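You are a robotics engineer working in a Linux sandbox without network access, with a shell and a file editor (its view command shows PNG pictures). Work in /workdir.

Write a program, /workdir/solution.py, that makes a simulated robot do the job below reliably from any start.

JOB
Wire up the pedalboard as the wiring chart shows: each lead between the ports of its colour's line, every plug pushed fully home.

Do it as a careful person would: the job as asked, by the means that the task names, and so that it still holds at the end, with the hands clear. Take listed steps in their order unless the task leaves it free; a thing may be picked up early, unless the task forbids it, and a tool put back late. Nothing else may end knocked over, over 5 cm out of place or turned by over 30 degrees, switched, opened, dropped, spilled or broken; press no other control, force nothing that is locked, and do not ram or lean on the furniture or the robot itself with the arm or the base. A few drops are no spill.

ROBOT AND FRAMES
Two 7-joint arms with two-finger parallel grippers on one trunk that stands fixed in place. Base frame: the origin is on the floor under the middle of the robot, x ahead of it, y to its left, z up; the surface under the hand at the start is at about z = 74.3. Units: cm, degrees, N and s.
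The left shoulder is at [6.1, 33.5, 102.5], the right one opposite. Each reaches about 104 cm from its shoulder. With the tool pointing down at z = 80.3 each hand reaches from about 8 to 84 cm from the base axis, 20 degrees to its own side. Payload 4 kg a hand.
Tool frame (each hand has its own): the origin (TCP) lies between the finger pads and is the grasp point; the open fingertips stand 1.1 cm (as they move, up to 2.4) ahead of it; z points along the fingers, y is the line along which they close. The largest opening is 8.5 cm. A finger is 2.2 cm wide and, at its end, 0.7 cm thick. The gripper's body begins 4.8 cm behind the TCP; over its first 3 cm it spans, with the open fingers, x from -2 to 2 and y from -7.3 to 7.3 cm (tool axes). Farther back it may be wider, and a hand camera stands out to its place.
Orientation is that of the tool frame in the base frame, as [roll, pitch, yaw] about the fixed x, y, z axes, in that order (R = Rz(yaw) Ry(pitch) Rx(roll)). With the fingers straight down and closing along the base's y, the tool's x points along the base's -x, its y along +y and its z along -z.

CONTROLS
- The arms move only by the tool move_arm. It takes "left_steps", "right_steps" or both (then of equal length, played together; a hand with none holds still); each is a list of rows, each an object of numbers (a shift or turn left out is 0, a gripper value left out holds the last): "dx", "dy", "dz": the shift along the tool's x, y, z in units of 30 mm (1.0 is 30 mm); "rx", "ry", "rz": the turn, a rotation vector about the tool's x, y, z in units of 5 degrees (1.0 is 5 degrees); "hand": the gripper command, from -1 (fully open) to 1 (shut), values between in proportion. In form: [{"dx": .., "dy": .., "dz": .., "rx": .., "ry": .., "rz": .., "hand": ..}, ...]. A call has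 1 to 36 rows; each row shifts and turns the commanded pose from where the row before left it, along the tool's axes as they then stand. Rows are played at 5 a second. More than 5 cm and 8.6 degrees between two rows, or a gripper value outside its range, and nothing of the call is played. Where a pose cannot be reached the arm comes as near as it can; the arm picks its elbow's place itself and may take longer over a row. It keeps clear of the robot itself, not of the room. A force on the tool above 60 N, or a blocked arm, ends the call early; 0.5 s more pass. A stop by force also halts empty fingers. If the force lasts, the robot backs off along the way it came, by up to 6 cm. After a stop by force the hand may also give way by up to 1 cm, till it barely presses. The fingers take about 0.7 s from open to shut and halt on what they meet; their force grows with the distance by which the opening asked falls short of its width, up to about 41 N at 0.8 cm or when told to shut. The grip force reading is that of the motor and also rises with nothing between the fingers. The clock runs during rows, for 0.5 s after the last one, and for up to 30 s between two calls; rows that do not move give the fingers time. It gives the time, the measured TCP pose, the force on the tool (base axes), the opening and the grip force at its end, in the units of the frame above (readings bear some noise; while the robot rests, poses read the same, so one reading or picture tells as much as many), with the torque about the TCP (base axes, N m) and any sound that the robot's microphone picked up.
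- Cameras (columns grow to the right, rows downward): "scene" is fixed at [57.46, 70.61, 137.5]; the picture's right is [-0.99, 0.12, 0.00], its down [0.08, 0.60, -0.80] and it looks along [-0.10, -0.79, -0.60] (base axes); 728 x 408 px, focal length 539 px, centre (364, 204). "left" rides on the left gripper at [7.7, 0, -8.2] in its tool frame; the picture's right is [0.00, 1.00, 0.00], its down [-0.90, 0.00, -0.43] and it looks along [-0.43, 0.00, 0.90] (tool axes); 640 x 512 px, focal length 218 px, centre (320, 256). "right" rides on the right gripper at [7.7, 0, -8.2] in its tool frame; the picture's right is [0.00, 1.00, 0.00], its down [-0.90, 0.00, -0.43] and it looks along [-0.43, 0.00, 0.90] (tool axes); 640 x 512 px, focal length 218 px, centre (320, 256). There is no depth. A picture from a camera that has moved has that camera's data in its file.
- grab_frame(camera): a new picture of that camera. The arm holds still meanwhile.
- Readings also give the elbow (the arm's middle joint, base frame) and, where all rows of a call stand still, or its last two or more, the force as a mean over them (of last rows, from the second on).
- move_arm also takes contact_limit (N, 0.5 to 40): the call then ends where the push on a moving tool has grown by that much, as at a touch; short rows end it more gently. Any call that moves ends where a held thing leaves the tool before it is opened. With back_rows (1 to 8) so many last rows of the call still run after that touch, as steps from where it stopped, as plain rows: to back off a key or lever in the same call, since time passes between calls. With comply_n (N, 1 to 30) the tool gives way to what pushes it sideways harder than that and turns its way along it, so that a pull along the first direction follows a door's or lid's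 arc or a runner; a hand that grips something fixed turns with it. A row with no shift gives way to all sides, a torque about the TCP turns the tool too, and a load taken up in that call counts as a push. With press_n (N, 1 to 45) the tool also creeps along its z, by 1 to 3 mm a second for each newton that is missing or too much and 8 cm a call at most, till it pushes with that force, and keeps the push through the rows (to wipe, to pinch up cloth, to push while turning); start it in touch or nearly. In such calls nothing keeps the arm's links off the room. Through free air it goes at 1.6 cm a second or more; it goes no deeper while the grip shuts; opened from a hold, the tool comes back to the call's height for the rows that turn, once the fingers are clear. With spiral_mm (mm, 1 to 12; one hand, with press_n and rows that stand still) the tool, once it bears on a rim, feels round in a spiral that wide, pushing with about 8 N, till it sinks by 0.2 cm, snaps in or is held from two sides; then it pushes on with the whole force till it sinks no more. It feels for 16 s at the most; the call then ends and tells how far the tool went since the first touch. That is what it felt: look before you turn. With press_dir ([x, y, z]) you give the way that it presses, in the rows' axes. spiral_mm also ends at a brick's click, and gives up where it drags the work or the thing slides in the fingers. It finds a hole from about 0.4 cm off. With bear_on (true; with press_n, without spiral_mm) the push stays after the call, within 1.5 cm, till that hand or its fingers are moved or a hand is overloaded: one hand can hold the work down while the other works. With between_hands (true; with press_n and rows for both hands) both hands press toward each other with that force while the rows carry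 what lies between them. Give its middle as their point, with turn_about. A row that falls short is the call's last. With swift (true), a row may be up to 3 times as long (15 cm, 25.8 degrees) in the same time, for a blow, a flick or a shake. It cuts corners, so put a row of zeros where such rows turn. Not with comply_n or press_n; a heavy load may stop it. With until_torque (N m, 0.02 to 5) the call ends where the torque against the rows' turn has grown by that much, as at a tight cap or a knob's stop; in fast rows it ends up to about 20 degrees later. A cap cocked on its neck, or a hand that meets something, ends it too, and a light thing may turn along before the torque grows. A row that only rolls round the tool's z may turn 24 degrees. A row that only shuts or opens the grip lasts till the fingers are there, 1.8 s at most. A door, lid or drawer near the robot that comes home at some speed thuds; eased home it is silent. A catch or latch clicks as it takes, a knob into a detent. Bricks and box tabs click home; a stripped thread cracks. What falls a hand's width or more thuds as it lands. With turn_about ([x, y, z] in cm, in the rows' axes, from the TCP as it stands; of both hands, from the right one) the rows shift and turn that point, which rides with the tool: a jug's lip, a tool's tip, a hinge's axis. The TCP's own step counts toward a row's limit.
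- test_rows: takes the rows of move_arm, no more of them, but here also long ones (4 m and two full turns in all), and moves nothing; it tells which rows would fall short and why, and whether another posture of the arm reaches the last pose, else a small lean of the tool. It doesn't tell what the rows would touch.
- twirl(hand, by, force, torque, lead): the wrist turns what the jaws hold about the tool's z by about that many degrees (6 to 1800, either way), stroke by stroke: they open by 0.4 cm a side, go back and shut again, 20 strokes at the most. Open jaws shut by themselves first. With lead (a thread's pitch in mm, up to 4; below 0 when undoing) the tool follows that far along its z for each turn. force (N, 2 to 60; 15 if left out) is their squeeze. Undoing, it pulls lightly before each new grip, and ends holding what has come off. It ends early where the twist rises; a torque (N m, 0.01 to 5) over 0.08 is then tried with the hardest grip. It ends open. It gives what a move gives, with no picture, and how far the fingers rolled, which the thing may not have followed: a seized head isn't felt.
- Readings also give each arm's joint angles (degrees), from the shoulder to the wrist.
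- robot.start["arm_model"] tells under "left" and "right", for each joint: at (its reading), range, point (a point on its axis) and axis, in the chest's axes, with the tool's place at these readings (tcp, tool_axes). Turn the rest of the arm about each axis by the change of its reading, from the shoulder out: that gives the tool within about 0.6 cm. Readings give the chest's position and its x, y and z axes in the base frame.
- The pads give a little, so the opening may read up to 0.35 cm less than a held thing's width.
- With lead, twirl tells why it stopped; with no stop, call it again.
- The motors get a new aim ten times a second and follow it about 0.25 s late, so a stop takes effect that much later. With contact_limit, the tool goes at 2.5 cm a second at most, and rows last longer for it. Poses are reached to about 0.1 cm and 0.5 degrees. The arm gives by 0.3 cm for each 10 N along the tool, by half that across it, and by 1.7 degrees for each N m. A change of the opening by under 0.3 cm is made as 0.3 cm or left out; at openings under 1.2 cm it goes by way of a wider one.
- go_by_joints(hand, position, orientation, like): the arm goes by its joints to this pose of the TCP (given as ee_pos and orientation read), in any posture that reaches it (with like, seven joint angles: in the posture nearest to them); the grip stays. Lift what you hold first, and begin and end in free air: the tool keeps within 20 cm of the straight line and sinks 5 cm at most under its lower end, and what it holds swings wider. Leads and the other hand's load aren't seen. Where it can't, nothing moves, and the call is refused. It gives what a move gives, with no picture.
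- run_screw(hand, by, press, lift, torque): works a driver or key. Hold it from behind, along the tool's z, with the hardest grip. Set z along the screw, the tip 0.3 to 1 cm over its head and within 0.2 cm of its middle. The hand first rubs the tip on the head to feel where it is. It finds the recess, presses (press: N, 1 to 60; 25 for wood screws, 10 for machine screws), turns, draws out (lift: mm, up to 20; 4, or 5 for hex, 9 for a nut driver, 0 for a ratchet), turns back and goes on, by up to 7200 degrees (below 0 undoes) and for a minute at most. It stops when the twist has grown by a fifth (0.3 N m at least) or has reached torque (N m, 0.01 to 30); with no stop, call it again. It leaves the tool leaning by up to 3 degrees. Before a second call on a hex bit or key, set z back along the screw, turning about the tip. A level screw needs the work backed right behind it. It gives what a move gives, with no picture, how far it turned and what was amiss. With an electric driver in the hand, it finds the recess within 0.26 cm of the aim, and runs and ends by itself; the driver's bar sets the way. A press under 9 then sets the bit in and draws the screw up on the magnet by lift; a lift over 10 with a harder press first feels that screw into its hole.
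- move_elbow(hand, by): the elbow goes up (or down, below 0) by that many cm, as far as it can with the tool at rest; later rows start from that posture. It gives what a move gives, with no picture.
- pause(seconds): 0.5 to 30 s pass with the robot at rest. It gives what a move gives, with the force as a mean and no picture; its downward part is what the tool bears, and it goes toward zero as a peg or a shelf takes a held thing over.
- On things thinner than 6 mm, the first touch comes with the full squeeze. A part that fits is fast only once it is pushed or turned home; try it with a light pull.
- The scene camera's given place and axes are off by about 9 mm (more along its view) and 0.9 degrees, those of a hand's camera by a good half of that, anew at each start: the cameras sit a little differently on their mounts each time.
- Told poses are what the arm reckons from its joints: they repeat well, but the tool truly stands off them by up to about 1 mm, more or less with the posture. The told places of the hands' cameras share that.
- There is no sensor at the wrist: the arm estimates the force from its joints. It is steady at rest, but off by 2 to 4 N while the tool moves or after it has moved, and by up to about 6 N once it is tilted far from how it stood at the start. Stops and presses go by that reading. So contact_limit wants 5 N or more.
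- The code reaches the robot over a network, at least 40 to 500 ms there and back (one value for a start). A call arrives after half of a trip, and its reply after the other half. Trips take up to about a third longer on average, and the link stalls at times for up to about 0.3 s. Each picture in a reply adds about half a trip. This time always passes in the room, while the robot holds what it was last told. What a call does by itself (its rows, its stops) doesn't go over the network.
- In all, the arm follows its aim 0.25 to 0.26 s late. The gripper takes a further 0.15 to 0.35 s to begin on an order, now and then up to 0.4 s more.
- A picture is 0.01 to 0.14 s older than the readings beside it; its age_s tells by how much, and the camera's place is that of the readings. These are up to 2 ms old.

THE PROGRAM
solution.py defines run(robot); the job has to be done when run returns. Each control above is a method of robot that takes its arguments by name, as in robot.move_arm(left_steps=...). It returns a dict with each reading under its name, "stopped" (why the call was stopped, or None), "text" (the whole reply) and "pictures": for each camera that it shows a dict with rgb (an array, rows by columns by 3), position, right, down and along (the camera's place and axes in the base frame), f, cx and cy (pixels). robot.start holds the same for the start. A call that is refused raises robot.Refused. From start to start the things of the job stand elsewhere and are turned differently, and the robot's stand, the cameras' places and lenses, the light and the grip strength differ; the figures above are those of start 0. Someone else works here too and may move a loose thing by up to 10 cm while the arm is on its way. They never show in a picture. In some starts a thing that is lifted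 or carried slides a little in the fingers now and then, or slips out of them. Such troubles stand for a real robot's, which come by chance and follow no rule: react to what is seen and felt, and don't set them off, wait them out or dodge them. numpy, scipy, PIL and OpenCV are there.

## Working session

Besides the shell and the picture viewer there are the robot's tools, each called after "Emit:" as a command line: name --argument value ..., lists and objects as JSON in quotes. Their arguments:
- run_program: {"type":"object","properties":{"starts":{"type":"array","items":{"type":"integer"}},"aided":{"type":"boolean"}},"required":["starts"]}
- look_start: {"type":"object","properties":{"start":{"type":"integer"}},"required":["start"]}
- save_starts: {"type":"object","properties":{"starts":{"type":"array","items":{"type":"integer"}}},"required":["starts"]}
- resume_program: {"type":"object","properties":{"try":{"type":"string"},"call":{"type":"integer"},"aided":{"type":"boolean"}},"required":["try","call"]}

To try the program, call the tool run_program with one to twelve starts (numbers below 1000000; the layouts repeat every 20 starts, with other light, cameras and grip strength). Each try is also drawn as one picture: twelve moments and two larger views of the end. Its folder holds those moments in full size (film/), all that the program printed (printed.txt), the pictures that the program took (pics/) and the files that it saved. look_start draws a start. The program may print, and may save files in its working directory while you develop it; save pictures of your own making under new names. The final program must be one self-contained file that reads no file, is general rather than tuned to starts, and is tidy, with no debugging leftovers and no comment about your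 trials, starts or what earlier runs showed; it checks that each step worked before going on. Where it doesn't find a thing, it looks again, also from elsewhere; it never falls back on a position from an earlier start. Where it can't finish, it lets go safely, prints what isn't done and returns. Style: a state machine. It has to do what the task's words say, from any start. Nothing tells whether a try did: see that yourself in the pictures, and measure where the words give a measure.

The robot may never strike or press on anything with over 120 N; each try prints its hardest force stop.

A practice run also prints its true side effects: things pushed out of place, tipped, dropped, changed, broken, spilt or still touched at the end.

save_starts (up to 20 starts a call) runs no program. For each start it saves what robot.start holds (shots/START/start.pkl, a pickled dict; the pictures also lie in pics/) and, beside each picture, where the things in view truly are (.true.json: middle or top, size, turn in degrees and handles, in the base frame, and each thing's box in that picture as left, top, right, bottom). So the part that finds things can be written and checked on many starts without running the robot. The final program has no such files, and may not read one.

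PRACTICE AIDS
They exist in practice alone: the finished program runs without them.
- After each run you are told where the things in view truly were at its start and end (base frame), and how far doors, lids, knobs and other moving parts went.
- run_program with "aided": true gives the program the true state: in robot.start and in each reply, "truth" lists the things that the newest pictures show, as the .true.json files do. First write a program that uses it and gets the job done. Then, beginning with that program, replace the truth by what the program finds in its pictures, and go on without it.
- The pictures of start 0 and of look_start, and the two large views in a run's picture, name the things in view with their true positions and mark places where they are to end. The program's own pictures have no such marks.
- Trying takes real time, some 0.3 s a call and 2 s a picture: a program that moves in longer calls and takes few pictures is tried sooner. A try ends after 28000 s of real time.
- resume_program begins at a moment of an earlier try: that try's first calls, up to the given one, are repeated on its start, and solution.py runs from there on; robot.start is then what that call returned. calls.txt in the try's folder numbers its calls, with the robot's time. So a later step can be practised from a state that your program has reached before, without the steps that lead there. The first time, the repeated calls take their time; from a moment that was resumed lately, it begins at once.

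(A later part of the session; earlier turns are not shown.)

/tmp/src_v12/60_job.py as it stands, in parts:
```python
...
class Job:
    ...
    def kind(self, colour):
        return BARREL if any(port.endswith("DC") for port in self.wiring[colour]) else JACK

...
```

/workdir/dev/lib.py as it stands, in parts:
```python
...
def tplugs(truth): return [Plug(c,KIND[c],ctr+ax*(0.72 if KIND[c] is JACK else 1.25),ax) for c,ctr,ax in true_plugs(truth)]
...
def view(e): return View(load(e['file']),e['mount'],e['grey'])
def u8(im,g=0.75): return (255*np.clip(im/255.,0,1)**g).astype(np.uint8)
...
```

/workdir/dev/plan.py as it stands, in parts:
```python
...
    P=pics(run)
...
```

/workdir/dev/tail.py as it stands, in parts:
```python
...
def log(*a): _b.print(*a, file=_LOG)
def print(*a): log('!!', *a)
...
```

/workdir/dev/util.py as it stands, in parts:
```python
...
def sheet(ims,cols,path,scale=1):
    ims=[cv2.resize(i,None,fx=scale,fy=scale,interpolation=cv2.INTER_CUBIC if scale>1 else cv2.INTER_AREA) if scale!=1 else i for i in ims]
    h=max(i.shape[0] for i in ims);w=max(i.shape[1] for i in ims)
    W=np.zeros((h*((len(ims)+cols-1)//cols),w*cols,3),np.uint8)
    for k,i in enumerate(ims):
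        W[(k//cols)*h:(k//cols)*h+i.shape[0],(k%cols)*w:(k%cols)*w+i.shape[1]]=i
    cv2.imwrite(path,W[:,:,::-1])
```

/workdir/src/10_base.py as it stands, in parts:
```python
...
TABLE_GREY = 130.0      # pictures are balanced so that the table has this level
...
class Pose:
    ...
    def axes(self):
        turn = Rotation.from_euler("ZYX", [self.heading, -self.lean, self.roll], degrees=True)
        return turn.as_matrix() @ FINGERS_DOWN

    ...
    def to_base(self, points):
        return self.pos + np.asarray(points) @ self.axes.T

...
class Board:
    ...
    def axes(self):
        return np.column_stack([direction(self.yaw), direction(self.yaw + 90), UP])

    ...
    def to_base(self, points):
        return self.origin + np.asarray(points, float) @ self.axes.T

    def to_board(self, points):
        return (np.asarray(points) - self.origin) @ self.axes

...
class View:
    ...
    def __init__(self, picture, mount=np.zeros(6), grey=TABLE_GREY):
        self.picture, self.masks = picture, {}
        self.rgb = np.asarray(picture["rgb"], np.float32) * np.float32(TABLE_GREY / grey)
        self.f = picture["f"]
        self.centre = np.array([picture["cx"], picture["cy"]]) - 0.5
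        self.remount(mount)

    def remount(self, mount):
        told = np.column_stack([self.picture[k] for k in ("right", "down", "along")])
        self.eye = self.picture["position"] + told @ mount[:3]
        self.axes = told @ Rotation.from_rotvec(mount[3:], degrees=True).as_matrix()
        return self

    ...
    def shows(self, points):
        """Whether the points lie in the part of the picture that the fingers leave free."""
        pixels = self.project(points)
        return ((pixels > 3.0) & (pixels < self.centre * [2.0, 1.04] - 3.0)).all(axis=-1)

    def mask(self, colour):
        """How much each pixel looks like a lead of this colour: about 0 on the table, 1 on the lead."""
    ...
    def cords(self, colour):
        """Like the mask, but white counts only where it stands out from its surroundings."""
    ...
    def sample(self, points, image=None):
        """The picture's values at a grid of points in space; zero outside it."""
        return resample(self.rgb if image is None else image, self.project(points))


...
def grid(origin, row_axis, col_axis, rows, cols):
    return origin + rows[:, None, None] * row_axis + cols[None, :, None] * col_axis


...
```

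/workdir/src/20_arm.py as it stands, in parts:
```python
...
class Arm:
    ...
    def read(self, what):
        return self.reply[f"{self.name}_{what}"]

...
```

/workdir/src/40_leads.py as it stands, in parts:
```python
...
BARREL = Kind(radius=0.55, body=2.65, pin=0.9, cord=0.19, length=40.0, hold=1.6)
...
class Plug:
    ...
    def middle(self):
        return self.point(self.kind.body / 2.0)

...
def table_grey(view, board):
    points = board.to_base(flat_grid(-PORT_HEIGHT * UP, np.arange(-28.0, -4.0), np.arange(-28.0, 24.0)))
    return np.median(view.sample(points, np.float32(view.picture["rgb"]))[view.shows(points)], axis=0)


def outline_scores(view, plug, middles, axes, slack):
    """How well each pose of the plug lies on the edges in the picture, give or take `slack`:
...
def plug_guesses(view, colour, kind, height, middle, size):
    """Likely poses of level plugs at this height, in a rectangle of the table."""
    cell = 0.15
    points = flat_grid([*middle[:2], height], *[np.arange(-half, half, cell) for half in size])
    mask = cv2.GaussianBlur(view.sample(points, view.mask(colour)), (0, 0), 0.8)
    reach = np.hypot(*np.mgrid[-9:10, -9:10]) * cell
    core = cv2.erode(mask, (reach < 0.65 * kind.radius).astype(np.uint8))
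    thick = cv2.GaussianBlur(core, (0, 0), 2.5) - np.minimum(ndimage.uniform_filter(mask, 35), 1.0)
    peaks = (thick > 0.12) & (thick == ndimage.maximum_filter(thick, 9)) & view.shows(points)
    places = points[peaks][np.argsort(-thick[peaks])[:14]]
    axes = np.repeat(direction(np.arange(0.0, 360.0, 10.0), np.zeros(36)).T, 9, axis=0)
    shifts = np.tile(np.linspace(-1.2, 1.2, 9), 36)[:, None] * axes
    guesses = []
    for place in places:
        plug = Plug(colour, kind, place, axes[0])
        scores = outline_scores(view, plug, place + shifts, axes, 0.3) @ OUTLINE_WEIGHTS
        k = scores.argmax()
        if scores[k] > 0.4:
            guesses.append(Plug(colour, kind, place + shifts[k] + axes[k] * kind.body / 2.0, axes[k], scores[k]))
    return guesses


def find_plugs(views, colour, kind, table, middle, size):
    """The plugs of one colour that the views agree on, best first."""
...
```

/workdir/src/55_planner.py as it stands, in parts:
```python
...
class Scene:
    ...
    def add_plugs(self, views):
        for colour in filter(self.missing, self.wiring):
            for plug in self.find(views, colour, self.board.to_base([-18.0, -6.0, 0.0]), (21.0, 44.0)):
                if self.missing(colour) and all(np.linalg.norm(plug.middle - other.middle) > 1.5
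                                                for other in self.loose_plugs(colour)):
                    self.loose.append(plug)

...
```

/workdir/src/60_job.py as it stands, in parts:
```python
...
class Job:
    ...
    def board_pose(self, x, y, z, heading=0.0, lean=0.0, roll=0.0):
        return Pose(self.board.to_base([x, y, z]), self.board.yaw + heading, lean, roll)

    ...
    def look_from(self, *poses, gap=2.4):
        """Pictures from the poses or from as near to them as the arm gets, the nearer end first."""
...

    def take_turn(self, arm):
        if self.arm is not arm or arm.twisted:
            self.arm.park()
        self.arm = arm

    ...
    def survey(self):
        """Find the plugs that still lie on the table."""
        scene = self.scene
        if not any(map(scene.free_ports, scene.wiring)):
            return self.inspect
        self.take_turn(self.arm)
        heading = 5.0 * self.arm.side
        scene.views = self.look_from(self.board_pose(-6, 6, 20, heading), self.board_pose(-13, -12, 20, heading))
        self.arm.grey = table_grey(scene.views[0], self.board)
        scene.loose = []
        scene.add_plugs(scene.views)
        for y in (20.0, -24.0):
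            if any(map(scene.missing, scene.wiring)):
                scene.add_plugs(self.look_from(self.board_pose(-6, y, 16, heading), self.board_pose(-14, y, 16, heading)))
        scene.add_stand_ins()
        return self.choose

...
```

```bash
        if not (not blocked and self.push(24.0) or self.feel_for_port() or self.push(28.0)):
            protrusion = self.protrusion() - self.sight_held()[0] + self.first_sight[0]
            if protrusion > pin - 0.3:
                raise Trouble(f"the plug does not go into {self.port}")
            self.proud[self.port] = protrusion
        self.scene.seated.add(self.port)
        return self.release

    def press_home(self):
        """Take a plug that is in its port by the boot, and push against the back of its body."""
        self.port, protrusion = self.proud.popitem()
        self.presses[self.port] += 1
        plug, others = self.scene.plug_in(self.port), self.scene.seated - {self.port}
        for way, arm in product((-1.0, 1.0), sorted(self.arms, key=lambda arm: arm is not self.arm)):
            held = replace(plug, front=np.array([way * (plug.kind.body + 1.3), 0.0, FINGERTIP - plug.kind.radius]),
                           axis=np.array([way, 0.0, 0.0]))
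            self.roll = plugging_roll(arm, held, self.board, self.port, others)
            if self.roll is not None:
                break
        else:
            raise Trouble(f"neither hand reaches the plug in {self.port}")
        self.take_turn(arm)
        self.held, self.trail = held, []
        pose = self.before_port(max(protrusion, 0.0))
        self.travel(pose.shifted(-5.0 * pose.axes[:, 2]), gap=1.9)
        arm.go(pose, step=0.6, contact_limit=6.0)
        arm.set_gap(0.0)
        self.push(32.0)
        return self.release

    # ------------------------------------------------------------ checking and ending

    def inspect(self):
        """See which ports have their plug, and whether it is home."""
        scene, views = self.scene, []
        ports = [port for ports in scene.wiring.values() for port in ports]
        for x, ys in ((-2.0, (15.0, 1.0, -13.0)), (1.0, (20.0, 8.0, -6.0, -18.0))):
            views += self.look_from(*[self.board_pose(x, y, 11.0, lean=15.0) for y in ys])
            protrusions = {port: protrusion_in(views, scene.plug_in(port)) for port in ports}
            if all(protrusions[port] is not None and protrusions[port] < HOME for port in scene.seated):
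                break
        self.protrusions = protrusions
        scene.seated = {port for port in ports if protrusions[port] is not None}
        self.proud = {port: protrusions[port] for port in scene.seated if protrusions[port] > HOME}
        if self.proud and max(self.presses[port] for port in self.proud) < MOST_PRESSES:
            return self.press_home
        return self.finish if len(scene.seated) == len(ports) else self.survey

    def put_back(self):
        """Take what is held back along the way it came, and lower it to the table."""
        arm = self.arm
        nearest = int(np.argmin([np.linalg.norm(pose.pos - arm.pose.pos) for pose in self.trail]))
        if nearest == 0 or not arm.move(*self.trail[nearest:0:-1], step=2.0, contact_limit=GUARD):
            arm.touch_down(self.trail[0])
        elif clearance(arm.aim.at_height(self.trail[0].pos[2]), 2.4, self.board, self.scene.seated) > 0.0:
            arm.touch_down(arm.aim.at_height(self.trail[0].pos[2]))

    def recover(self):
        """Let go safely, then go on from what can be seen."""
        if self.held and self.trail and self.arm.gap > 0.12:
            self.put_back()
        if self.plan:
            self.planner.misses.append(self.plan)
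        self.held = self.plan = None
        self.arm.let_go()
        if self.setbacks >= MOST_SETBACKS:
            return self.finish
        return self.inspect if self.scene else self.find_board

    def finish(self):
        self.arm.park()
        if not self.scene:
            print("Not done: the pedalboard and its chart could not be made out, and no lead is plugged in.")
            return None
        for colour, ports in self.scene.wiring.items():
            for port in ports:
                if port not in self.scene.seated or port in self.proud:
                    print(f"Not done: the {colour} plug is not home in {port}.")
        return None


def run(robot):
    Job(robot).run()
E
python - <<'E'
s=open('/workdir/src/40_leads.py').read()
s=s.replace('''def cord_piece(colour, kind, point, axis):
    """A place on a cord, described like a plug so that it can be taken like one."""
    return Plug(colour, replace(kind, radius=kind.cord, body=0.0, pin=0.0, hold=0.0), point, unit(axis))''','''def cord_piece(plug, course, behind):
    """A place on the plug's cord, described like a plug so that it can be taken like one."""
    kind = replace(plug.kind, radius=plug.kind.cord, body=0.0, pin=0.0, hold=0.0)
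    return Plug(plug.colour, kind, course[behind], unit(course[behind - 2] - course[behind + 2]))''')
open('/workdir/src/40_leads.py','w').write(s)
s=open('/workdir/src/10_base.py').read()
s=s.replace("import combinations","import combinations, product")
open('/workdir/src/10_base.py','w').write(s)
s=open('/workdir/dev/tail.py').read()
s=s.replace("def _look(self):","def _look(self, gain=1.0):").replace("self.mount, self.grey)\nArm.look","self.mount, self.grey / gain)\nArm.look").replace("seated=set(j.seated)","seated=set(j.scene.seated if j.scene else ())")
s=s.replace("for p in self.loose))","for p in self.scene.loose))\n    if n == 'inspect': log('  SEATS', {k: v and round(v, 2) for k, v in self.protrusions.items()})")
s=s.replace("len(j.seated), 'setbacks', j.setbacks['all']","j.scene and len(j.scene.seated), 'moves', j.moves, 'setbacks', j.setbacks")
s=s.replace("_run0 = run","_sh0 = Job.sight_held\ndef _sh(self):\n    r = _sh0(self); log('  SIGHT', r); return r\nJob.sight_held = _sh\n_run0 = run")
open('/workdir/dev/tail.py','w').write(s)
s=open('/workdir/dev/res.py').read()
s=s.replace("self.seated=set(_S['seated']); ","").replace("    self.wiring={{","    self.scene=Scene(self.board,{{").replace('"FUZZ DC")}}\n','"FUZZ DC")}}); self.scene.seated=set(_S["seated"]); self.planner=Planner(self.scene,self.arms)\n')
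open('/workdir/dev/res.py','w').write(s)
E
cat > dev/plan.py <<'E'
# plan.py RUN [calls...]: replay the planner on recorded survey pairs
exec(open('/workdir/dev/lib.py').read())
W={"white": ("POWER 2", "ECHO DC"), "red": ("POWER 1", "FUZZ DC"),"yellow": ("FUZZ OUT", "ECHO IN"), "green": ("ECHO OUT", "AMP INPUT")}
class R: start={'chest position':[0,0,102.48],'arm_model':{n:dict(point=[0,[6.1,33.5*s,0]]) for n,s in SIDE.items()},**{f'{n}_{k}':v for n in SIDE for k,v in (('orientation',[180,0,180]),('ee_pos',[40,0,100]))}}
def pl(b,p): return '%s%s h%.0f s%.2f'%(p.colour[0],np.round(b.to_board(p.middle),1),heading_of(p.axis),p.score)
def scenes(run,calls=None):
    P=pics(run)
    for i,e in enumerate(P[:-1]):
        if e['tag']=='survey' and P[i-1]['tag']!='survey' or (e['tag']=='survey' and P[i+1]['tag']=='survey' and calls and e['call'] in calls):
            if calls and e['call'] not in calls: continue
            sc=Scene(e['board'],W); sc.seated=e['seated']; sc.views=[view(e),view(P[i+1])]; sc.add_plugs(sc.views); sc.add_stand_ins()
            arms=[Arm(R,n) for n in SIDE]
            yield e,sc,Planner(sc,arms),[a for a in arms if a.name==e['hand']][0]
if __name__=='__main__':
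    for e,sc,pn,arm in scenes(sys.argv[1],[int(a) for a in sys.argv[2:]]):
        t=time.time(); p=pn.next_plan(arm); b=sc.board
        print(e['call'],' | '.join(pl(b,q) for q in sc.loose))
        print('   ',p and (p.action,p.grasp.arm.name,pl(b,p.grasp.plug),p.grasp.pose.roll,p.port or b.to_board(p.target.pos)),'%.1fs'%(time.time()-t))
E
dev/mk.sh; python dev/plan.py 012_start4 32 49 143 194; python dev/plan.py 012_start14 32;  python dev/plan.py 012_start5 32
```

```text
32 g[-12.5 -23.1  -3.9] h-89 s0.88 | g[-12.6  15.4  -3.9] h90 s0.88 | y[-25.9  14.   -3.9] h94 s0.97 | y[-23.  -24.5  -3.9] h-85 s0.94 | w[ -6.3 -19.5  -3.9] h-82 s0.98 | w[-12.5  24.6  -3.9] h99 s0.96 | r[-16.6 -25.4  -4. ] h-90 s0.90 | r[-16.1  19.2  -4. ] h89 s0.90
    ('tug', 'right', 'w[ -6.8 -14.4  -4.3] h-87 s0.00', 0.0, array([ -9.82, -21.41,  -2.11])) 0.3s
49 g[-12.6  15.4  -3.9] h89 s0.88 | g[-12.5 -23.1  -3.9] h-90 s0.86 | y[-23.  -24.4  -3.7] h-86 s0.93 | y[-25.9  13.9  -3.9] h94 s0.89 | w[-22.   -2.9  -4. ] h-95 s0.96 | r[-16.2  19.2  -4. ] h90 s0.91 | r[-16.6 -25.3  -3.9] h-90 s0.90 | w[-14.   29.5  -4.3] h67 s0.00
    ('plug', 'right', 'g[-12.5 -23.1  -3.8] h-90 s0.86', 0.0, 'AMP INPUT') 0.0s
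143 r[-16.6 -25.3  -3.9] h-90 s0.88 | r[-16.1  19.1  -4. ] h89 s0.86
    ('plug', 'right', 'r[-16.6 -25.3  -4. ] h-90 s0.88', 0.0, 'FUZZ DC') 0.1s
194 w[-16.9  31.   -4. ] h101 s0.77 | r[-16.2  22.   -4. ] h102 s0.91
    ('relay', 'left', 'w[-16.9  31.   -4. ] h101 s0.77', 0.0, array([-21.5 ,  22.5 ,  -2.11])) 0.3s
32 g[-11.1  17.6  -3.9] h88 s0.81 | g[-12.  -20.9  -3.9] h-90 s0.81 | y[-25.5  17.2  -3.8] h95 s0.95 | y[-21.8 -21.1  -3.8] h-84 s0.90 | w[-7.8 17.1 -3.9] h92 s0.99 | w[ -6.1 -27.4  -3.9] h-88 s0.94 | r[-16.5 -23.1  -4. ] h-92 s0.84 | r[-14.5  21.4  -4.1] h87 s0.83
    ('tug', 'right', 'w[ -6.1 -22.3  -4.3] h-94 s0.00', 8.0, array([ -9.4 , -22.28,  -1.95])) 0.4s
32 g[-13.2 -17.1  -3.9] h-90 s0.91 | g[-12.5  21.5  -4. ] h88 s0.89 | y[-21.5  17.5  -4. ] h89 s0.96 | y[-22.3 -21.1  -3.7] h-91 s0.91 | w[ -8.3 -26.4  -4.1] h-93 s0.99 | w[-4.9 18.2 -3.9] h86 s0.97 | r[-17.3  15.   -4.1] h95 s0.94 | r[-13.6 -29.4  -4. ] h-84 s0.89
    ('tug', 'left', 'w[-5.2 13.2 -4.3] h80 s0.00', -4.0, array([-9.35, 13.19, -2.02])) 0.4s
```

```bash
cd /workdir && cat > /tmp/d.py <<'E'
__name__='x'; exec(open('/workdir/dev/plan.py').read())
for e,sc,pn,arm in scenes('012_start4',[143]):
    b=sc.board; T=tplugs(e['truth']); print([pl(b,t) for t in T if t.colour=='white'])
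    for v in sc.views:
        print([pl(b,g) for g in plug_guesses(v,'white',BARREL,b.table+.55,b.to_base([-18,-6,0]),(21,44))])
        t=[t for t in T if t.colour=='white' and b.to_board(t.middle)[1]<0][0]
        print(outline_scores(v,t,t.middle[None],t.axis[None],0.18), v.sample(t.middle[None,None]), v.sample(t.middle[None,None]+[[2,0,0]]), e['grey'])
    print([pl(b,g) for g in find_plugs(sc.views,'white',BARREL,b.table,b.to_base([-18,-6,0]),(21,44))])
    sheet([cv2.resize(u8(v.sample(grid(t.middle,b.axes[:,0],b.axes[:,1],np.arange(5,-5,-.03),np.arange(8,-8,-.03)))),None,fx=1,fy=1) for v in sc.views],2,'/tmp/m0.png')
E
python /tmp/d.py
```

```text
['w[-12.5  32.  -14.8] h76 s0.00', 'w[-22.   -2.9  -3.9] h-95 s0.00']
['w[-15.6   2.6  -4. ] h-90 s0.40', 'w[-0.8 27.3 -4. ] h-60 s0.47', 'w[-9.3 27.7 -4. ] h-30 s0.42', 'w[-15.4   7.5  -4. ] h-50 s0.43', 'w[-15.6  27.7  -4. ] h-170 s0.52', 'w[-18.4   5.1  -4. ] h-140 s0.44']
[[1.   1.   1.   0.96 1.  ]] [[[240.23 234.4  229.84]]] [[[136.6  138.51 138.06]]] [123.33 126.33 127.49]
['w[-11.6  27.6  -4. ] h-20 s0.43', 'w[-11.9  27.2  -4. ] h-30 s0.49', 'w[-16.2   0.8  -4. ] h60 s0.40', 'w[-15.9  27.4  -4. ] h-170 s0.56', 'w[-15.9   6.1  -4. ] h40 s0.57', 'w[-23.4  27.4  -4. ] h-30 s0.45']
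[[1.   0.43 1.   0.99 1.  ]] [[[224.61 221.7  219.64]]] [[[132.78 134.82 135.62]]] [123.33 126.33 127.49]
['w[-15.7  28.   -4.5] h-174 s0.46', 'w[-16.2   2.6  -4.2] h-87 s0.43', 'w[-15.7   6.5  -4.7] h28 s0.42', 'w[-18.6   4.8  -5.1] h-141 s0.42', 'w[-15.5   7.1  -4. ] h-53 s0.39', 'w[-11.5  28.1  -4.5] h-25 s0.35', 'w[-9.6 27.9 -4.5] h-41 s0.32', 'w[-0.6 27.6 -4. ] h-61 s0.31', 'w[-15.9   0.1  -3.1] h55 s0.27', 'w[-23.1  27.2  -4. ] h-47 s0.25']
```

```bash
cd /workdir && python - <<'E'
s=open('src/40_leads.py').read()
s=s.replace("np.minimum(ndimage.uniform_filter(mask, 35), 1.0)","np.clip(ndimage.uniform_filter(mask, 35), 0.0, 1.0)").replace("[:14]]","[:25]]")
open('src/40_leads.py','w').write(s)
E
cat > dev/a15.py <<'E'
# recall of the survey against truth
__name__='x'; exec(open('/workdir/dev/plan.py').read())
for r in sys.argv[1:]:
  for d in sorted(glob.glob(f'/workdir/runs/{r}')):
    n=0; t0=time.time()
    for e,sc,pn,arm in scenes(d):
        b=sc.board; T=[t for t in tplugs(e['truth']) if b.to_board(t.middle)[2]<-0.8 or b.to_board(t.middle)[0]<-5]; n+=1
        miss=[pl(b,t) for t in T if min([np.linalg.norm(t.middle-p.middle) for p in sc.loose if p.colour==t.colour and p.score>0],default=9)>1.5]
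        false=[pl(b,p) for p in sc.loose if min([np.linalg.norm(t.middle-p.middle) for t in T if p.colour==t.colour],default=9)>1.5]
        if miss or false: print(d[-10:],e['call'],'missed',miss,'false',false)
    print(d[-10:],n,'%.1f s each'%((time.time()-t0)/n))
E
python dev/a15.py '012*'
```

```text
12_start11 125 missed ['w[-10.1 -29.6  -4. ] h-93 s0.00'] false ['w[-10.1 -32.   -4.3] h-91 s0.00']
12_start11 10 0.7 s each
12_start14 83 missed ['g[-15.4  32.5 -17.9] h76 s0.00'] false ['g[-16.1  30.   -4.2] h76 s0.00']
12_start14 12 0.7 s each
012_start4 49 missed ['w[-12.5  32.  -14.8] h76 s0.00'] false ['w[-14.   29.5  -4.3] h67 s0.00']
012_start4 72 missed ['w[-12.5  32.  -14.8] h76 s0.00'] false ['w[-14.   29.6  -4.3] h68 s0.00']
012_start4 95 missed ['w[-12.5  32.  -14.8] h76 s0.00'] false ['w[-13.6  30.3  -4.3] h66 s0.00']
012_start4 118 missed ['w[-12.5  32.  -14.8] h76 s0.00'] false ['w[-14.1  29.6  -4.3] h69 s0.00']
012_start4 143 missed ['w[-12.5  32.  -14.8] h76 s0.00'] false ['w[-13.4  30.1  -4.3] h65 s0.00']
012_start4 167 missed ['w[-14.   32.1 -20.1] h63 s0.00'] false ['w[-14.8  29.8  -4.3] h69 s0.00']
012_start4 194 missed ['w[-16.8  31.3  -5.2] h101 s0.00'] false ['w[-16.8  29.8  -4.3] h106 s0.00']
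012_start4 204 missed ['w[-16.8  31.3  -5.2] h101 s0.00'] false ['w[-16.9  29.8  -4.3] h106 s0.00']
012_start4 214 missed ['w[-16.8  31.3  -5.2] h101 s0.00'] false ['w[-16.8  29.8  -4.3] h106 s0.00']
012_start4 224 missed ['w[-16.8  31.3  -5.2] h101 s0.00'] false ['w[-16.7  29.8  -4.3] h104 s0.00']
012_start4 234 missed ['w[-16.8  31.3  -5.2] h101 s0.00'] false ['w[-16.8  29.8  -4.3] h106 s0.00']
012_start4 244 missed ['w[-16.8  31.3  -5.2] h101 s0.00'] false ['w[-16.8  29.8  -4.3] h106 s0.00']
012_start4 256 missed ['w[-16.8  31.3  -5.2] h101 s0.00'] false ['w[-16.8  30.   -4.3] h105 s0.00']
012_start4 273 missed ['w[-16.8  31.2  -5.2] h102 s0.00'] false ['w[-16.7  30.   -4.3] h105 s0.00']
012_start4 295 missed ['w[-17.   31.2  -5.1] h108 s0.00'] false ['w[-16.8  29.9  -4.3] h112 s0.00']
012_start4 320 missed ['w[-6.5 16.2 -3.4] h-39 s0.00'] false ['w[-6.  17.3 -4.3] h-35 s0.00']
012_start4 330 missed ['w[-6.5 16.2 -3.4] h-39 s0.00'] false []
012_start4 18 0.6 s each
012_start5 51 missed ['w[-9.8 13.3 -3.9] h73 s0.00', 'w[ -8.4 -29.1  -3.9] h-108 s0.00'] false []
012_start5 10 0.8 s each
```

```bash
cd /workdir && cat > dev/why.py <<'E'
__name__='x'; exec(open('/workdir/dev/plan.py').read())
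ims=[]
for a in sys.argv[1:]:
  run,call,col=a.split(':')
  for e,sc,pn,arm in scenes(run,[int(call)]):
    b=sc.board; T=[t for t in tplugs(e['truth']) if t.colour[0]==col and min([np.linalg.norm(t.middle-p.middle) for p in sc.loose if p.colour==t.colour and p.score>0],default=9)>1.5 and b.to_board(t.middle)[2]<-1]
    for t in T:
        print(a,pl(b,t))
        for v in sc.views:
            print('  ',v.shows(t.middle),outline_scores(v,t,t.middle[None],t.axis[None],0.18)[0], v.sample(t.middle[None,None])[0,0],[pl(b,g) for g in plug_guesses(v,t.colour,t.kind,b.table+t.kind.radius,b.to_base([-18,-6,0]),(21,44)) if np.linalg.norm(g.middle-t.middle)<3])
            ims.append(u8(v.sample(grid(t.middle,b.axes[:,0],b.axes[:,1],np.arange(4,-4,-.04),np.arange(5,-5,-.04)))))
        print('  ',[pl(b,g) for g in find_plugs(sc.views,t.colour,t.kind,b.table,b.to_base([-18,-6,0]),(21,44))[:4]])
sheet(ims,6,'/tmp/m0.png')
E
python dev/why.py 012_start11:125:w 012_start5:51:w 012_start4:320:w
```

```text
012_start11:125:w w[-10.1 -29.6  -4. ] h-93 s0.00
   True [1.   1.   1.   0.99 1.  ] [220.24 215.33 215.14] []
   True [0.98 0.9  1.   1.   0.8 ] [184.42 180.58 178.49] []
   ['w[-7.7 15.  -4.1] h87 s0.96', 'w[-7.1 27.4 -4.2] h-138 s0.33', 'w[-12.3   1.1  -1.9] h92 s0.33', 'w[-4.1 27.6 -4. ] h-32 s0.31']
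012_start5:51:w w[-9.8 13.3 -3.9] h73 s0.00
   True [1.   1.   1.   0.86 1.  ] [298.91 298.93 296.91] []
   True [0.99 0.49 1.   0.84 1.  ] [321.73 317.54 320.05] []
   ['w[-23.1 -13.   -3.5] h138 s0.44', 'w[-24.2   3.8  -4.7] h-153 s0.44', 'w[-0.6 27.3 -4. ] h150 s0.43', 'w[-13.9  26.7  -3.9] h150 s0.42']
012_start5:51:w w[ -8.4 -29.1  -3.9] h-108 s0.00
   True [0.95 0.94 1.   0.91 0.92] [287.77 281.18 281.06] ['w[-11.1 -28.6  -4. ] h170 s0.46']
   True [0.96 0.97 1.   0.87 1.  ] [296.28 290.53 290.32] []
   ['w[-23.1 -13.   -3.5] h138 s0.44', 'w[-24.2   3.8  -4.7] h-153 s0.44', 'w[-0.6 27.3 -4. ] h150 s0.43', 'w[-13.9  26.7  -3.9] h150 s0.42']
012_start4:320:w w[-6.5 16.2 -3.4] h-39 s0.00
   True [0.94 0.81 1.   0.99 1.  ] [188.34 183.41 178.79] []
   False [0.69 0.5  1.   0.98 0.87] [167.1  161.35 156.11] []
   ['w[ 0.3 -8.8 -3.9] h-0 s0.90']
```

View /tmp/m0.png

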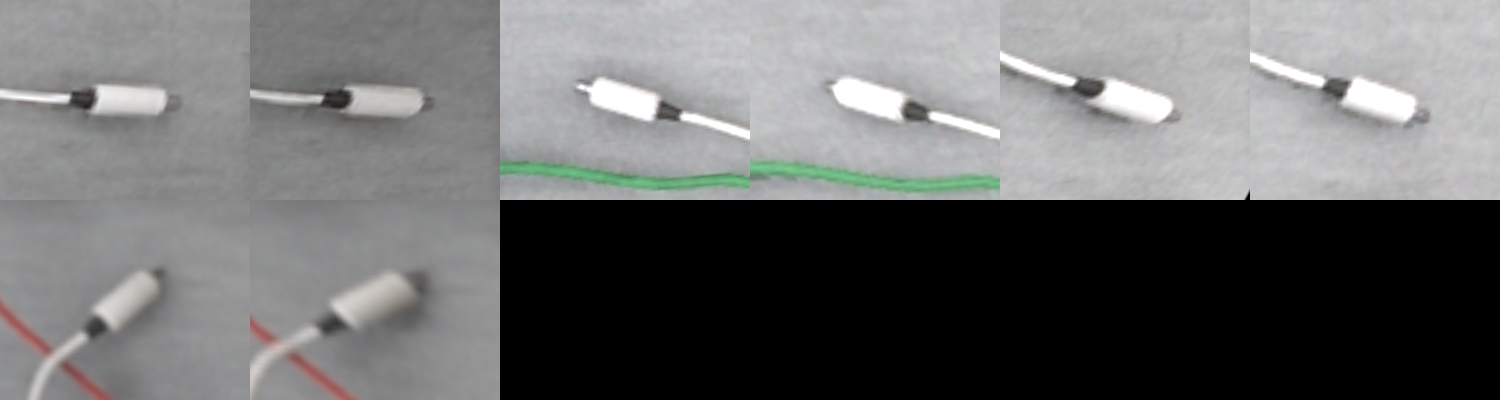

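```bash
cd /workdir && python - <<'E'
s=open('src/40_leads.py').read()
s=s.replace("mask = cv2.GaussianBlur(view.sample(points, view.mask(colour)), (0, 0), 0.8)","mask = cv2.GaussianBlur(np.clip(view.sample(points, view.cords(colour)), 0.0, 1.0), (0, 0), 0.8)")
s=s.replace("np.clip(ndimage.uniform_filter(mask, 35), 0.0, 1.0)","ndimage.uniform_filter(mask, 35)").replace("(thick > 0.12)","(thick > 0.06)")
open('src/40_leads.py','w').write(s)
s=open('src/10_base.py').read()
s=s.replace('''        self.picture, self.masks = picture, {}
        self.rgb = np.asarray(picture["rgb"], np.float32) * np.float32(TABLE_GREY / grey)
        self.f = picture["f"]
        self.centre = np.array([picture["cx"], picture["cy"]]) - 0.5
        self.remount(mount)
''','''        self.picture, self.f = picture, picture["f"]
        self.centre = np.array([picture["cx"], picture["cy"]]) - 0.5
        self.remount(mount).balance(grey)

    def balance(self, grey):
        self.rgb = np.asarray(self.picture["rgb"], np.float32) * np.float32(TABLE_GREY / grey)
        self.masks = {}
        return self
''')
open('src/10_base.py','w').write(s)
s=open('src/60_job.py').read()
s=s.replace('''        heading = 5.0 * self.arm.side
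        scene.views = self.look_from(self.board_pose(-6, 6, 20, heading), self.board_pose(-13, -12, 20, heading))
        self.arm.grey = table_grey(scene.views[0], self.board)
        scene.loose = []
        scene.add_plugs(scene.views)
        for y in (20.0, -24.0):
            if any(map(scene.missing, scene.wiring)):
                scene.add_plugs(self.look_from(self.board_pose(-6, y, 16, heading), self.board_pose(-14, y, 16, heading)))
''','''        scene.views, scene.loose = self.look_down((-6, 6, 20), (-13, -12, 20)), []
        scene.add_plugs(scene.views)
        for y in (20, -24):
            if any(map(scene.missing, scene.wiring)):
                scene.add_plugs(self.look_down((-6, y, 16), (-14, y, 16)))
''')
s=s.replace('''    def take_turn(self, arm):''','''    def look_down(self, *places):
        """Pictures of the table, each balanced by the table's own colour."""
        views = self.look_from(*[self.board_pose(*place, heading=5.0 * self.arm.side) for place in places])
        greys = [table_grey(view, self.board) for view in views]
        self.arm.grey = np.mean(greys, axis=0)
        return [view.balance(grey) for view, grey in zip(views, greys)]

    def take_turn(self, arm):''')
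open('src/60_job.py','w').write(s)
s=open('dev/plan.py').read()
s=s.replace("sc.views=[view(e),view(P[i+1])];","sc.views=[v.balance(table_grey(v,e['board'])) for v in (view(e),view(P[i+1]))];")
open('dev/plan.py','w').write(s)
s=open('dev/a15.py').read()
s=s.replace("        if miss or false","        if any(b.to_board(t.middle)[1]>29 for t in T) and len(miss)<2 and len(false)<2: continue\n        if miss or false")
open('dev/a15.py','w').write(s)
E
python dev/a15.py '012*'; dev/mk.sh
cat > dev/s.sh <<'E'
#!/bin/bash
# short story of each run
for d in /workdir/runs/$1; do echo "== $(basename $d)"; awk '/^  PLAN/{gsub(/\[ +/,"[");gsub(/  +/," "); printf "%s.%s.%s ", substr($2,1,1)=="p"?"P":toupper($2), substr($3,1,1), substr($4,1,1)} /^!!/{print "\n   " n " " $0} /^    [0-9]+ /{n=$1} /STATE press_home/{printf "PRESS(%s) ", n} /spir/{printf "spiral(%s) ", n} /SEATS/{s=$0} END{gsub(/[A-Z][A-Z 0-9]+.: /,"",s); print "\n   " s}' $d/log.txt | cut -c1-220; done
E
chmod +x dev/s.sh
```

```text
12_start11 10 0.6 s each
12_start14 12 0.6 s each
012_start4 18 0.6 s each
012_start5 10 0.7 s each
```

Emit:
run_program --starts '[0,2,4,13]' --aided true

```text
start 0: the program ran to its end; ended at 579 s after 289 calls; force stops 0; side effects: none; picture: runs/014_start0/film.png
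truly, at the start (base frame, cm): yellow patch lead middle [29.4, -5.0, 74.3]; yellow plug middle [26.8, 15.2, 74.6], turned 15.0 degrees; yellow plug middle [32.4, -25.2, 74.6], turned 28.0 degrees; green patch lead middle [40.8, 0.1, 74.3]; green plug middle [40.4, 20.5, 74.6], turned 12.0 degrees; green plug middle [41.5, -20.3, 74.6], turned 8.0 degrees; red power lead middle [44.0, -10.3, 74.3]; red plug middle [43.3, 12.1, 74.6], turned 74.0 degrees; red plug middle [45.0, -32.7, 74.6], turned 13.0 degrees; white power lead middle [50.7, -9.3, 74.3]; white plug middle [50.3, 13.1, 74.6], turned 15.0 degrees; white plug middle [51.4, -31.6, 74.6], turned 9.0 degrees; blue duster middle [48.3, -63.1, 76.4], its own corners [[52.3, -61.2, 74.4], [45.9, -53.4, 74.4], [54.6, -62.8, 76.7], [44.5, -74.9, 74.4]], 22% lying open
truly, at the end (base frame, cm): yellow patch lead middle [42.7, -0.2, 76.7]; yellow plug middle [54.1, 2.0, 78.5], turned -139.0 degrees; yellow plug middle [54.1, -4.0, 78.5], turned 25.0 degrees; green patch lead middle [42.6, -15.5, 76.5]; green plug middle [54.1, -12.0, 78.5], turned 92.0 degrees; green plug middle [54.1, -19.8, 78.5], turned 38.0 degrees; red power lead middle [42.3, 12.1, 76.9]; red plug middle [53.6, 20.7, 78.4], turned -88.0 degrees; red plug middle [53.6, 6.0, 78.5], turned 77.0 degrees; white power lead middle [43.8, 3.8, 76.3]; white plug middle [53.6, 16.3, 78.5], turned -90.0 degrees; white plug middle [53.6, -8.0, 78.5], turned -90.0 degrees; blue duster middle [48.3, -63.1, 76.4], its own corners [[52.3, -61.2, 74.4], [45.9, -53.4, 74.4], [54.6, -62.8, 76.7], [44.5, -74.9, 74.4]], 22% lying open; polish bottle middle [42.0, -83.4, 79.4], turned -90.0 degrees; cleaner bottle middle [33.5, -83.4, 79.4], turned -90.0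 degrees; fret oil bottle middle [50.5, -83.4, 79.4], turned -90.0 degrees
seated 8 moves 12 setbacks 1 t 578.6

start 2: the program ran to its end; ended at 1223 s after 652 calls; force stops 0; side effects: none; picture: runs/014_start2/film.png
truly, at the start (base frame, cm): yellow patch lead middle [42.4, 11.9, 74.3]; yellow plug middle [44.3, 32.2, 74.6], turned 3.0 degrees; yellow plug middle [40.9, -8.5, 74.6], turned 16.0 degrees; green patch lead middle [57.5, 13.7, 74.3]; green plug middle [58.6, 34.0, 74.6], turned 8.0 degrees; green plug middle [56.5, -6.7, 74.6], turned 4.0 degrees; red power lead middle [54.1, 7.4, 74.3]; red plug middle [53.5, 29.8, 74.6], turned 74.0 degrees; red plug middle [55.0, -15.0, 74.6], turned 13.0 degrees; white power lead middle [66.3, 14.6, 74.3]; white plug middle [66.9, 36.9, 74.6], turned 12.0 degrees; white plug middle [65.9, -7.8, 74.6], turned 6.0 degrees
truly, at the end (base frame, cm): yellow patch lead middle [57.8, 14.8, 76.5]; yellow plug middle [69.1, 17.0, 78.5], turned -113.0 degrees; yellow plug middle [69.1, 11.0, 78.5], turned 45.0 degrees; green patch lead middle [57.7, -0.3, 76.5]; green plug middle [69.1, 3.0, 78.5], turned 90.0 degrees; green plug middle [69.1, -4.8, 78.5], turned -9.0 degrees; red power lead middle [53.7, 7.3, 74.3]; red plug middle [53.5, 29.8, 74.6], turned 154.0 degrees; red plug middle [54.9, -15.0, 74.6], turned 14.0 degrees; white power lead middle [56.7, 3.9, 76.7]; white plug middle [60.2, -11.7, 75.1], turned -154.0 degrees; white plug middle [47.6, -1.8, 74.6], turned -10.0 degrees; cleaner bottle middle [48.5, -68.4, 79.4], turned -90.0 degrees; polish bottle middle [57.0, -68.4, 79.4], turned -90.0 degrees; blue duster middle [63.3, -48.1, 76.4], its own corners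 [[67.3, -46.2, 74.4], [60.9, -38.4, 74.4], [69.6, -47.8, 76.7], [59.5, -59.9, 74.4]], 22% lying open; fret oil bottle middle [65.5, -68.4, 79.4], turned -90.0 degrees
seated 4 moves 26 setbacks 40 t 1222.6

start 4: the program ran to its end; ended at 579 s after 294 calls; force stops 0; side effects: none; picture: runs/014_start4/film.png
truly, at the start (base frame, cm): yellow patch lead middle [30.1, -6.3, 74.3]; yellow plug middle [28.8, 14.1, 74.6], turned 12.0 degrees; yellow plug middle [31.8, -26.6, 74.6], turned 25.0 degrees; green patch lead middle [42.1, -4.9, 74.3]; green plug middle [42.1, 15.6, 74.6], turned 11.0 degrees; green plug middle [42.2, -25.3, 74.6], turned 7.0 degrees; red power lead middle [38.2, -4.1, 74.3]; red plug middle [38.6, 18.3, 74.6], turned 72.0 degrees; red plug middle [38.2, -26.5, 74.6], turned 10.0 degrees; white power lead middle [45.2, 1.5, 74.3]; white plug middle [42.2, 23.7, 74.6], turned 21.0 degrees; white plug middle [48.5, -20.6, 74.6], turned 16.0 degrees; wiring chart middle [82.4, -10.5, 91.1], turned -78.0 degrees; blue duster middle [48.4, -63.1, 76.4], its own corners [[52.3, -61.2, 74.4], [45.9, -53.4, 74.4], [54.6, -62.8, 76.7], [44.6, -74.9, 74.4]], 22% lying open
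truly, at the end (base frame, cm): yellow patch lead middle [42.7, -0.2, 76.8]; yellow plug middle [54.1, 2.0, 78.5], turned 178.0 degrees; yellow plug middle [54.1, -4.0, 78.5], turned 68.0 degrees; green patch lead middle [42.6, -15.3, 76.6]; green plug middle [54.1, -12.0, 78.5], turned 97.0 degrees; green plug middle [54.1, -19.8, 78.5], turned -48.0 degrees; red power lead middle [42.5, 11.8, 76.3]; red plug middle [53.6, 20.7, 78.5], turned 92.0 degrees; red plug middle [53.6, 6.0, 78.5], turned -87.0 degrees; white power lead middle [43.4, 4.1, 76.1]; white plug middle [53.6, 16.3, 78.5], turned 90.0 degrees; white plug middle [53.6, -8.0, 78.5], turned 0.0 degrees; blue duster middle [48.4, -63.1, 76.4], its own corners [[52.3, -61.2, 74.4], [45.9, -53.4, 74.4], [54.6, -62.8, 76.7], [44.6, -74.9, 74.4]], 22% lying open; cleaner bottle middle [33.5, -83.4, 79.4], turned -90.0 degrees; fret oil bottle middle [50.5, -83.4, 79.4], turned -90.0 degrees
seated 8 moves 12 setbacks 2 t 578.7

start 13: the program ran to its end; ended at 539 s after 283 calls; force stops 0; side effects: none; picture: runs/014_start13/film.png
truly, at the start (base frame, cm): yellow patch lead middle [48.1, 1.5, 74.3]; yellow plug middle [48.3, 21.9, 74.6], turned 7.0 degrees; yellow plug middle [48.2, -18.9, 74.6], turned 20.0 degrees; green patch lead middle [56.9, 0.9, 74.3]; green plug middle [56.2, 21.3, 74.6], turned 13.0 degrees; green plug middle [57.7, -19.5, 74.6], turned 9.0 degrees; red power lead middle [51.0, 7.8, 74.3]; red plug middle [50.6, 30.1, 74.6], turned 73.0 degrees; red plug middle [51.7, -14.6, 74.6], turned 12.0 degrees; white power lead middle [63.7, 4.5, 74.3]; white plug middle [61.4, 26.8, 74.6], turned 20.0 degrees; white plug middle [66.2, -17.7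, 74.6], turned 14.0 degrees
truly, at the end (base frame, cm): yellow patch lead middle [57.8, 9.8, 76.4]; yellow plug middle [69.1, 12.0, 78.5], turned 119.0 degrees; yellow plug middle [69.1, 6.0, 78.5], turned -78.0 degrees; green patch lead middle [57.7, -5.0, 76.7]; green plug middle [69.1, -2.0, 78.5], turned 90.0 degrees; green plug middle [69.1, -9.8, 78.5], turned 89.0 degrees; red power lead middle [57.8, 21.8, 76.3]; red plug middle [68.6, 30.7, 78.5], turned 90.0 degrees; red plug middle [68.6, 16.0, 78.5], turned 33.0 degrees; white power lead middle [58.3, 14.5, 76.5]; white plug middle [68.6, 26.3, 78.5], turned 90.0 degrees; white plug middle [68.6, 2.0, 78.5], turned 83.0 degrees; cleaner bottle middle [48.5, -73.4, 79.4], turned -90.0 degrees; polish bottle middle [57.0, -73.4, 79.4], turned -90.0 degrees; blue duster middle [63.3, -53.1, 76.4], its own corners [[67.3, -51.2, 74.4], [60.9, -43.4, 74.4], [69.6, -52.8, 76.7], [59.5, -64.9, 74.4]], 22% lying open; fret oil bottle middle [65.5, -73.4, 79.4], turned -90.0 degrees
seated 8 moves 11 setbacks 1 t 539.3
```

```bash
cd /workdir && dev/s.sh '014*'
```

```text
== 014_start0
TUG.r.w P.r.g P.r.g P.r.y P.l.y TUG.l.w 
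   147 !! aim: the white lead cannot be taken as it lies
TUG.l.w TUG.l.w P.l.w P.l.w P.r.r P.l.r 
     SEATS {'-0.08, '-0.1, '-0.04, '-0.08, '-0.08, '-0.1, '0.02, '-0.02}
== 014_start13
TUG.r.w P.r.g P.l.g P.l.y P.l.y 
   137 !! pick: the fingers met something 0.32 cm too high
P.l.y TUG.l.w P.r.w P.l.w P.l.r P.l.r 
     SEATS {'-0.12, '-0.11, '-0.04, '-0.08, '-0.06, '-0.06, '-0.03, '-0.0}
== 014_start2
TUG.l.w 
   41 !! aim: the white lead cannot be taken as it lies
TUG.l.g TUG.l.w TUG.l.g TUG.l.w 
   114 !! aim: the white lead cannot be taken as it lies
TUG.l.w 
   130 !! aim: the white lead cannot be taken as it lies
TUG.l.w P.r.g 
   166 !! aim: the green lead cannot be taken as it lies
TUG.r.g TUG.r.g RELAY.l.g P.r.g TUG.l.g P.l.g P.l.y P.l.y RELAY.l.w RELAY.l.w RELAY.r.w RELAY.r.w RELAY.r.w P.l.w 
   447 !! aim: the white lead cannot be taken as it lies
RELAY.l.w 
   464 !! aim: the white lead cannot be taken as it lies

   469 !! inspect: the left arm did not arrive: it fell short

   472 !! inspect: the left arm did not arrive: it fell short

   475 !! inspect: the left arm did not arrive: it fell short

   478 !! inspect: the left arm did not arrive: it fell short
RELAY.l.w RELAY.r.w RELAY.l.w 
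   535 !! aim: the white lead cannot be taken as it lies

   540 !! inspect: the left arm did not arrive: it fell short

   543 !! inspect: the left arm did not arrive: it fell short

   546 !! inspect: the left arm did not arrive: it fell short

   549 !! inspect: the left arm did not arrive: it fell short

   552 !! inspect: the left arm did not arrive: it fell short

   557 !! inspect: the left arm did not arrive: it fell short

   560 !! inspect: the left arm did not arrive: it fell short

   565 !! inspect: the left arm did not arrive: it fell short

   568 !! inspect: the left arm did not arrive: it fell short

   573 !! inspect: the left arm did not arrive: it fell short

   576 !! inspect: the left arm did not arrive: it fell short

   581 !! inspect: the left arm did not arrive: it fell short

   584 !! inspect: the left arm did not arrive: it fell short

   589 !! inspect: the left arm did not arrive: it fell short

   592 !! inspect: the left arm did not arrive: it fell short

   597 !! inspect: the left arm did not arrive: it fell short

   600 !! inspect: the left arm did not arrive: it fell short

   605 !! inspect: the left arm did not arrive: it fell short

   608 !! inspect: the left arm did not arrive: it fell short

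   613 !! inspect: the left arm did not arrive: it fell short

   616 !! inspect: the left arm did not arrive: it fell short

   621 !! inspect: the left arm did not arrive: it fell short

   624 !! inspect: the left arm did not arrive: it fell short

   629 !! inspect: the left arm did not arrive: it fell short

   632 !! inspect: the left arm did not arrive: it fell short

   637 !! inspect: the left arm did not arrive: it fell short

   640 !! inspect: the left arm did not arrive: it fell short

   645 !! inspect: the left arm did not arrive: it fell short

   648 !! inspect: the left arm did not arrive: it fell short

   652 !! Not done: the white plug is not home in POWER 2.

   652 !! Not done: the white plug is not home in ECHO DC.

   652 !! Not done: the red plug is not home in POWER 1.

   652 !! Not done: the red plug is not home in FUZZ DC.

     SEATS {'-0.08, '-0.07, '-0.08, '-0.04, 'None, 'None, 'None, 'None}
== 014_start4
TUG.r.w P.r.g P.r.g 
   79 !! aim: the green lead cannot be taken as it lies
P.r.g 
   95 !! aim: the green lead cannot be taken as it lies
RELAY.l.g P.l.g P.r.y P.l.y P.r.w P.l.w P.r.r P.l.r 
     SEATS {'-0.08, '-0.07, '-0.08, '-0.06, '-0.1, '-0.04, '-0.02, '-0.04}
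```

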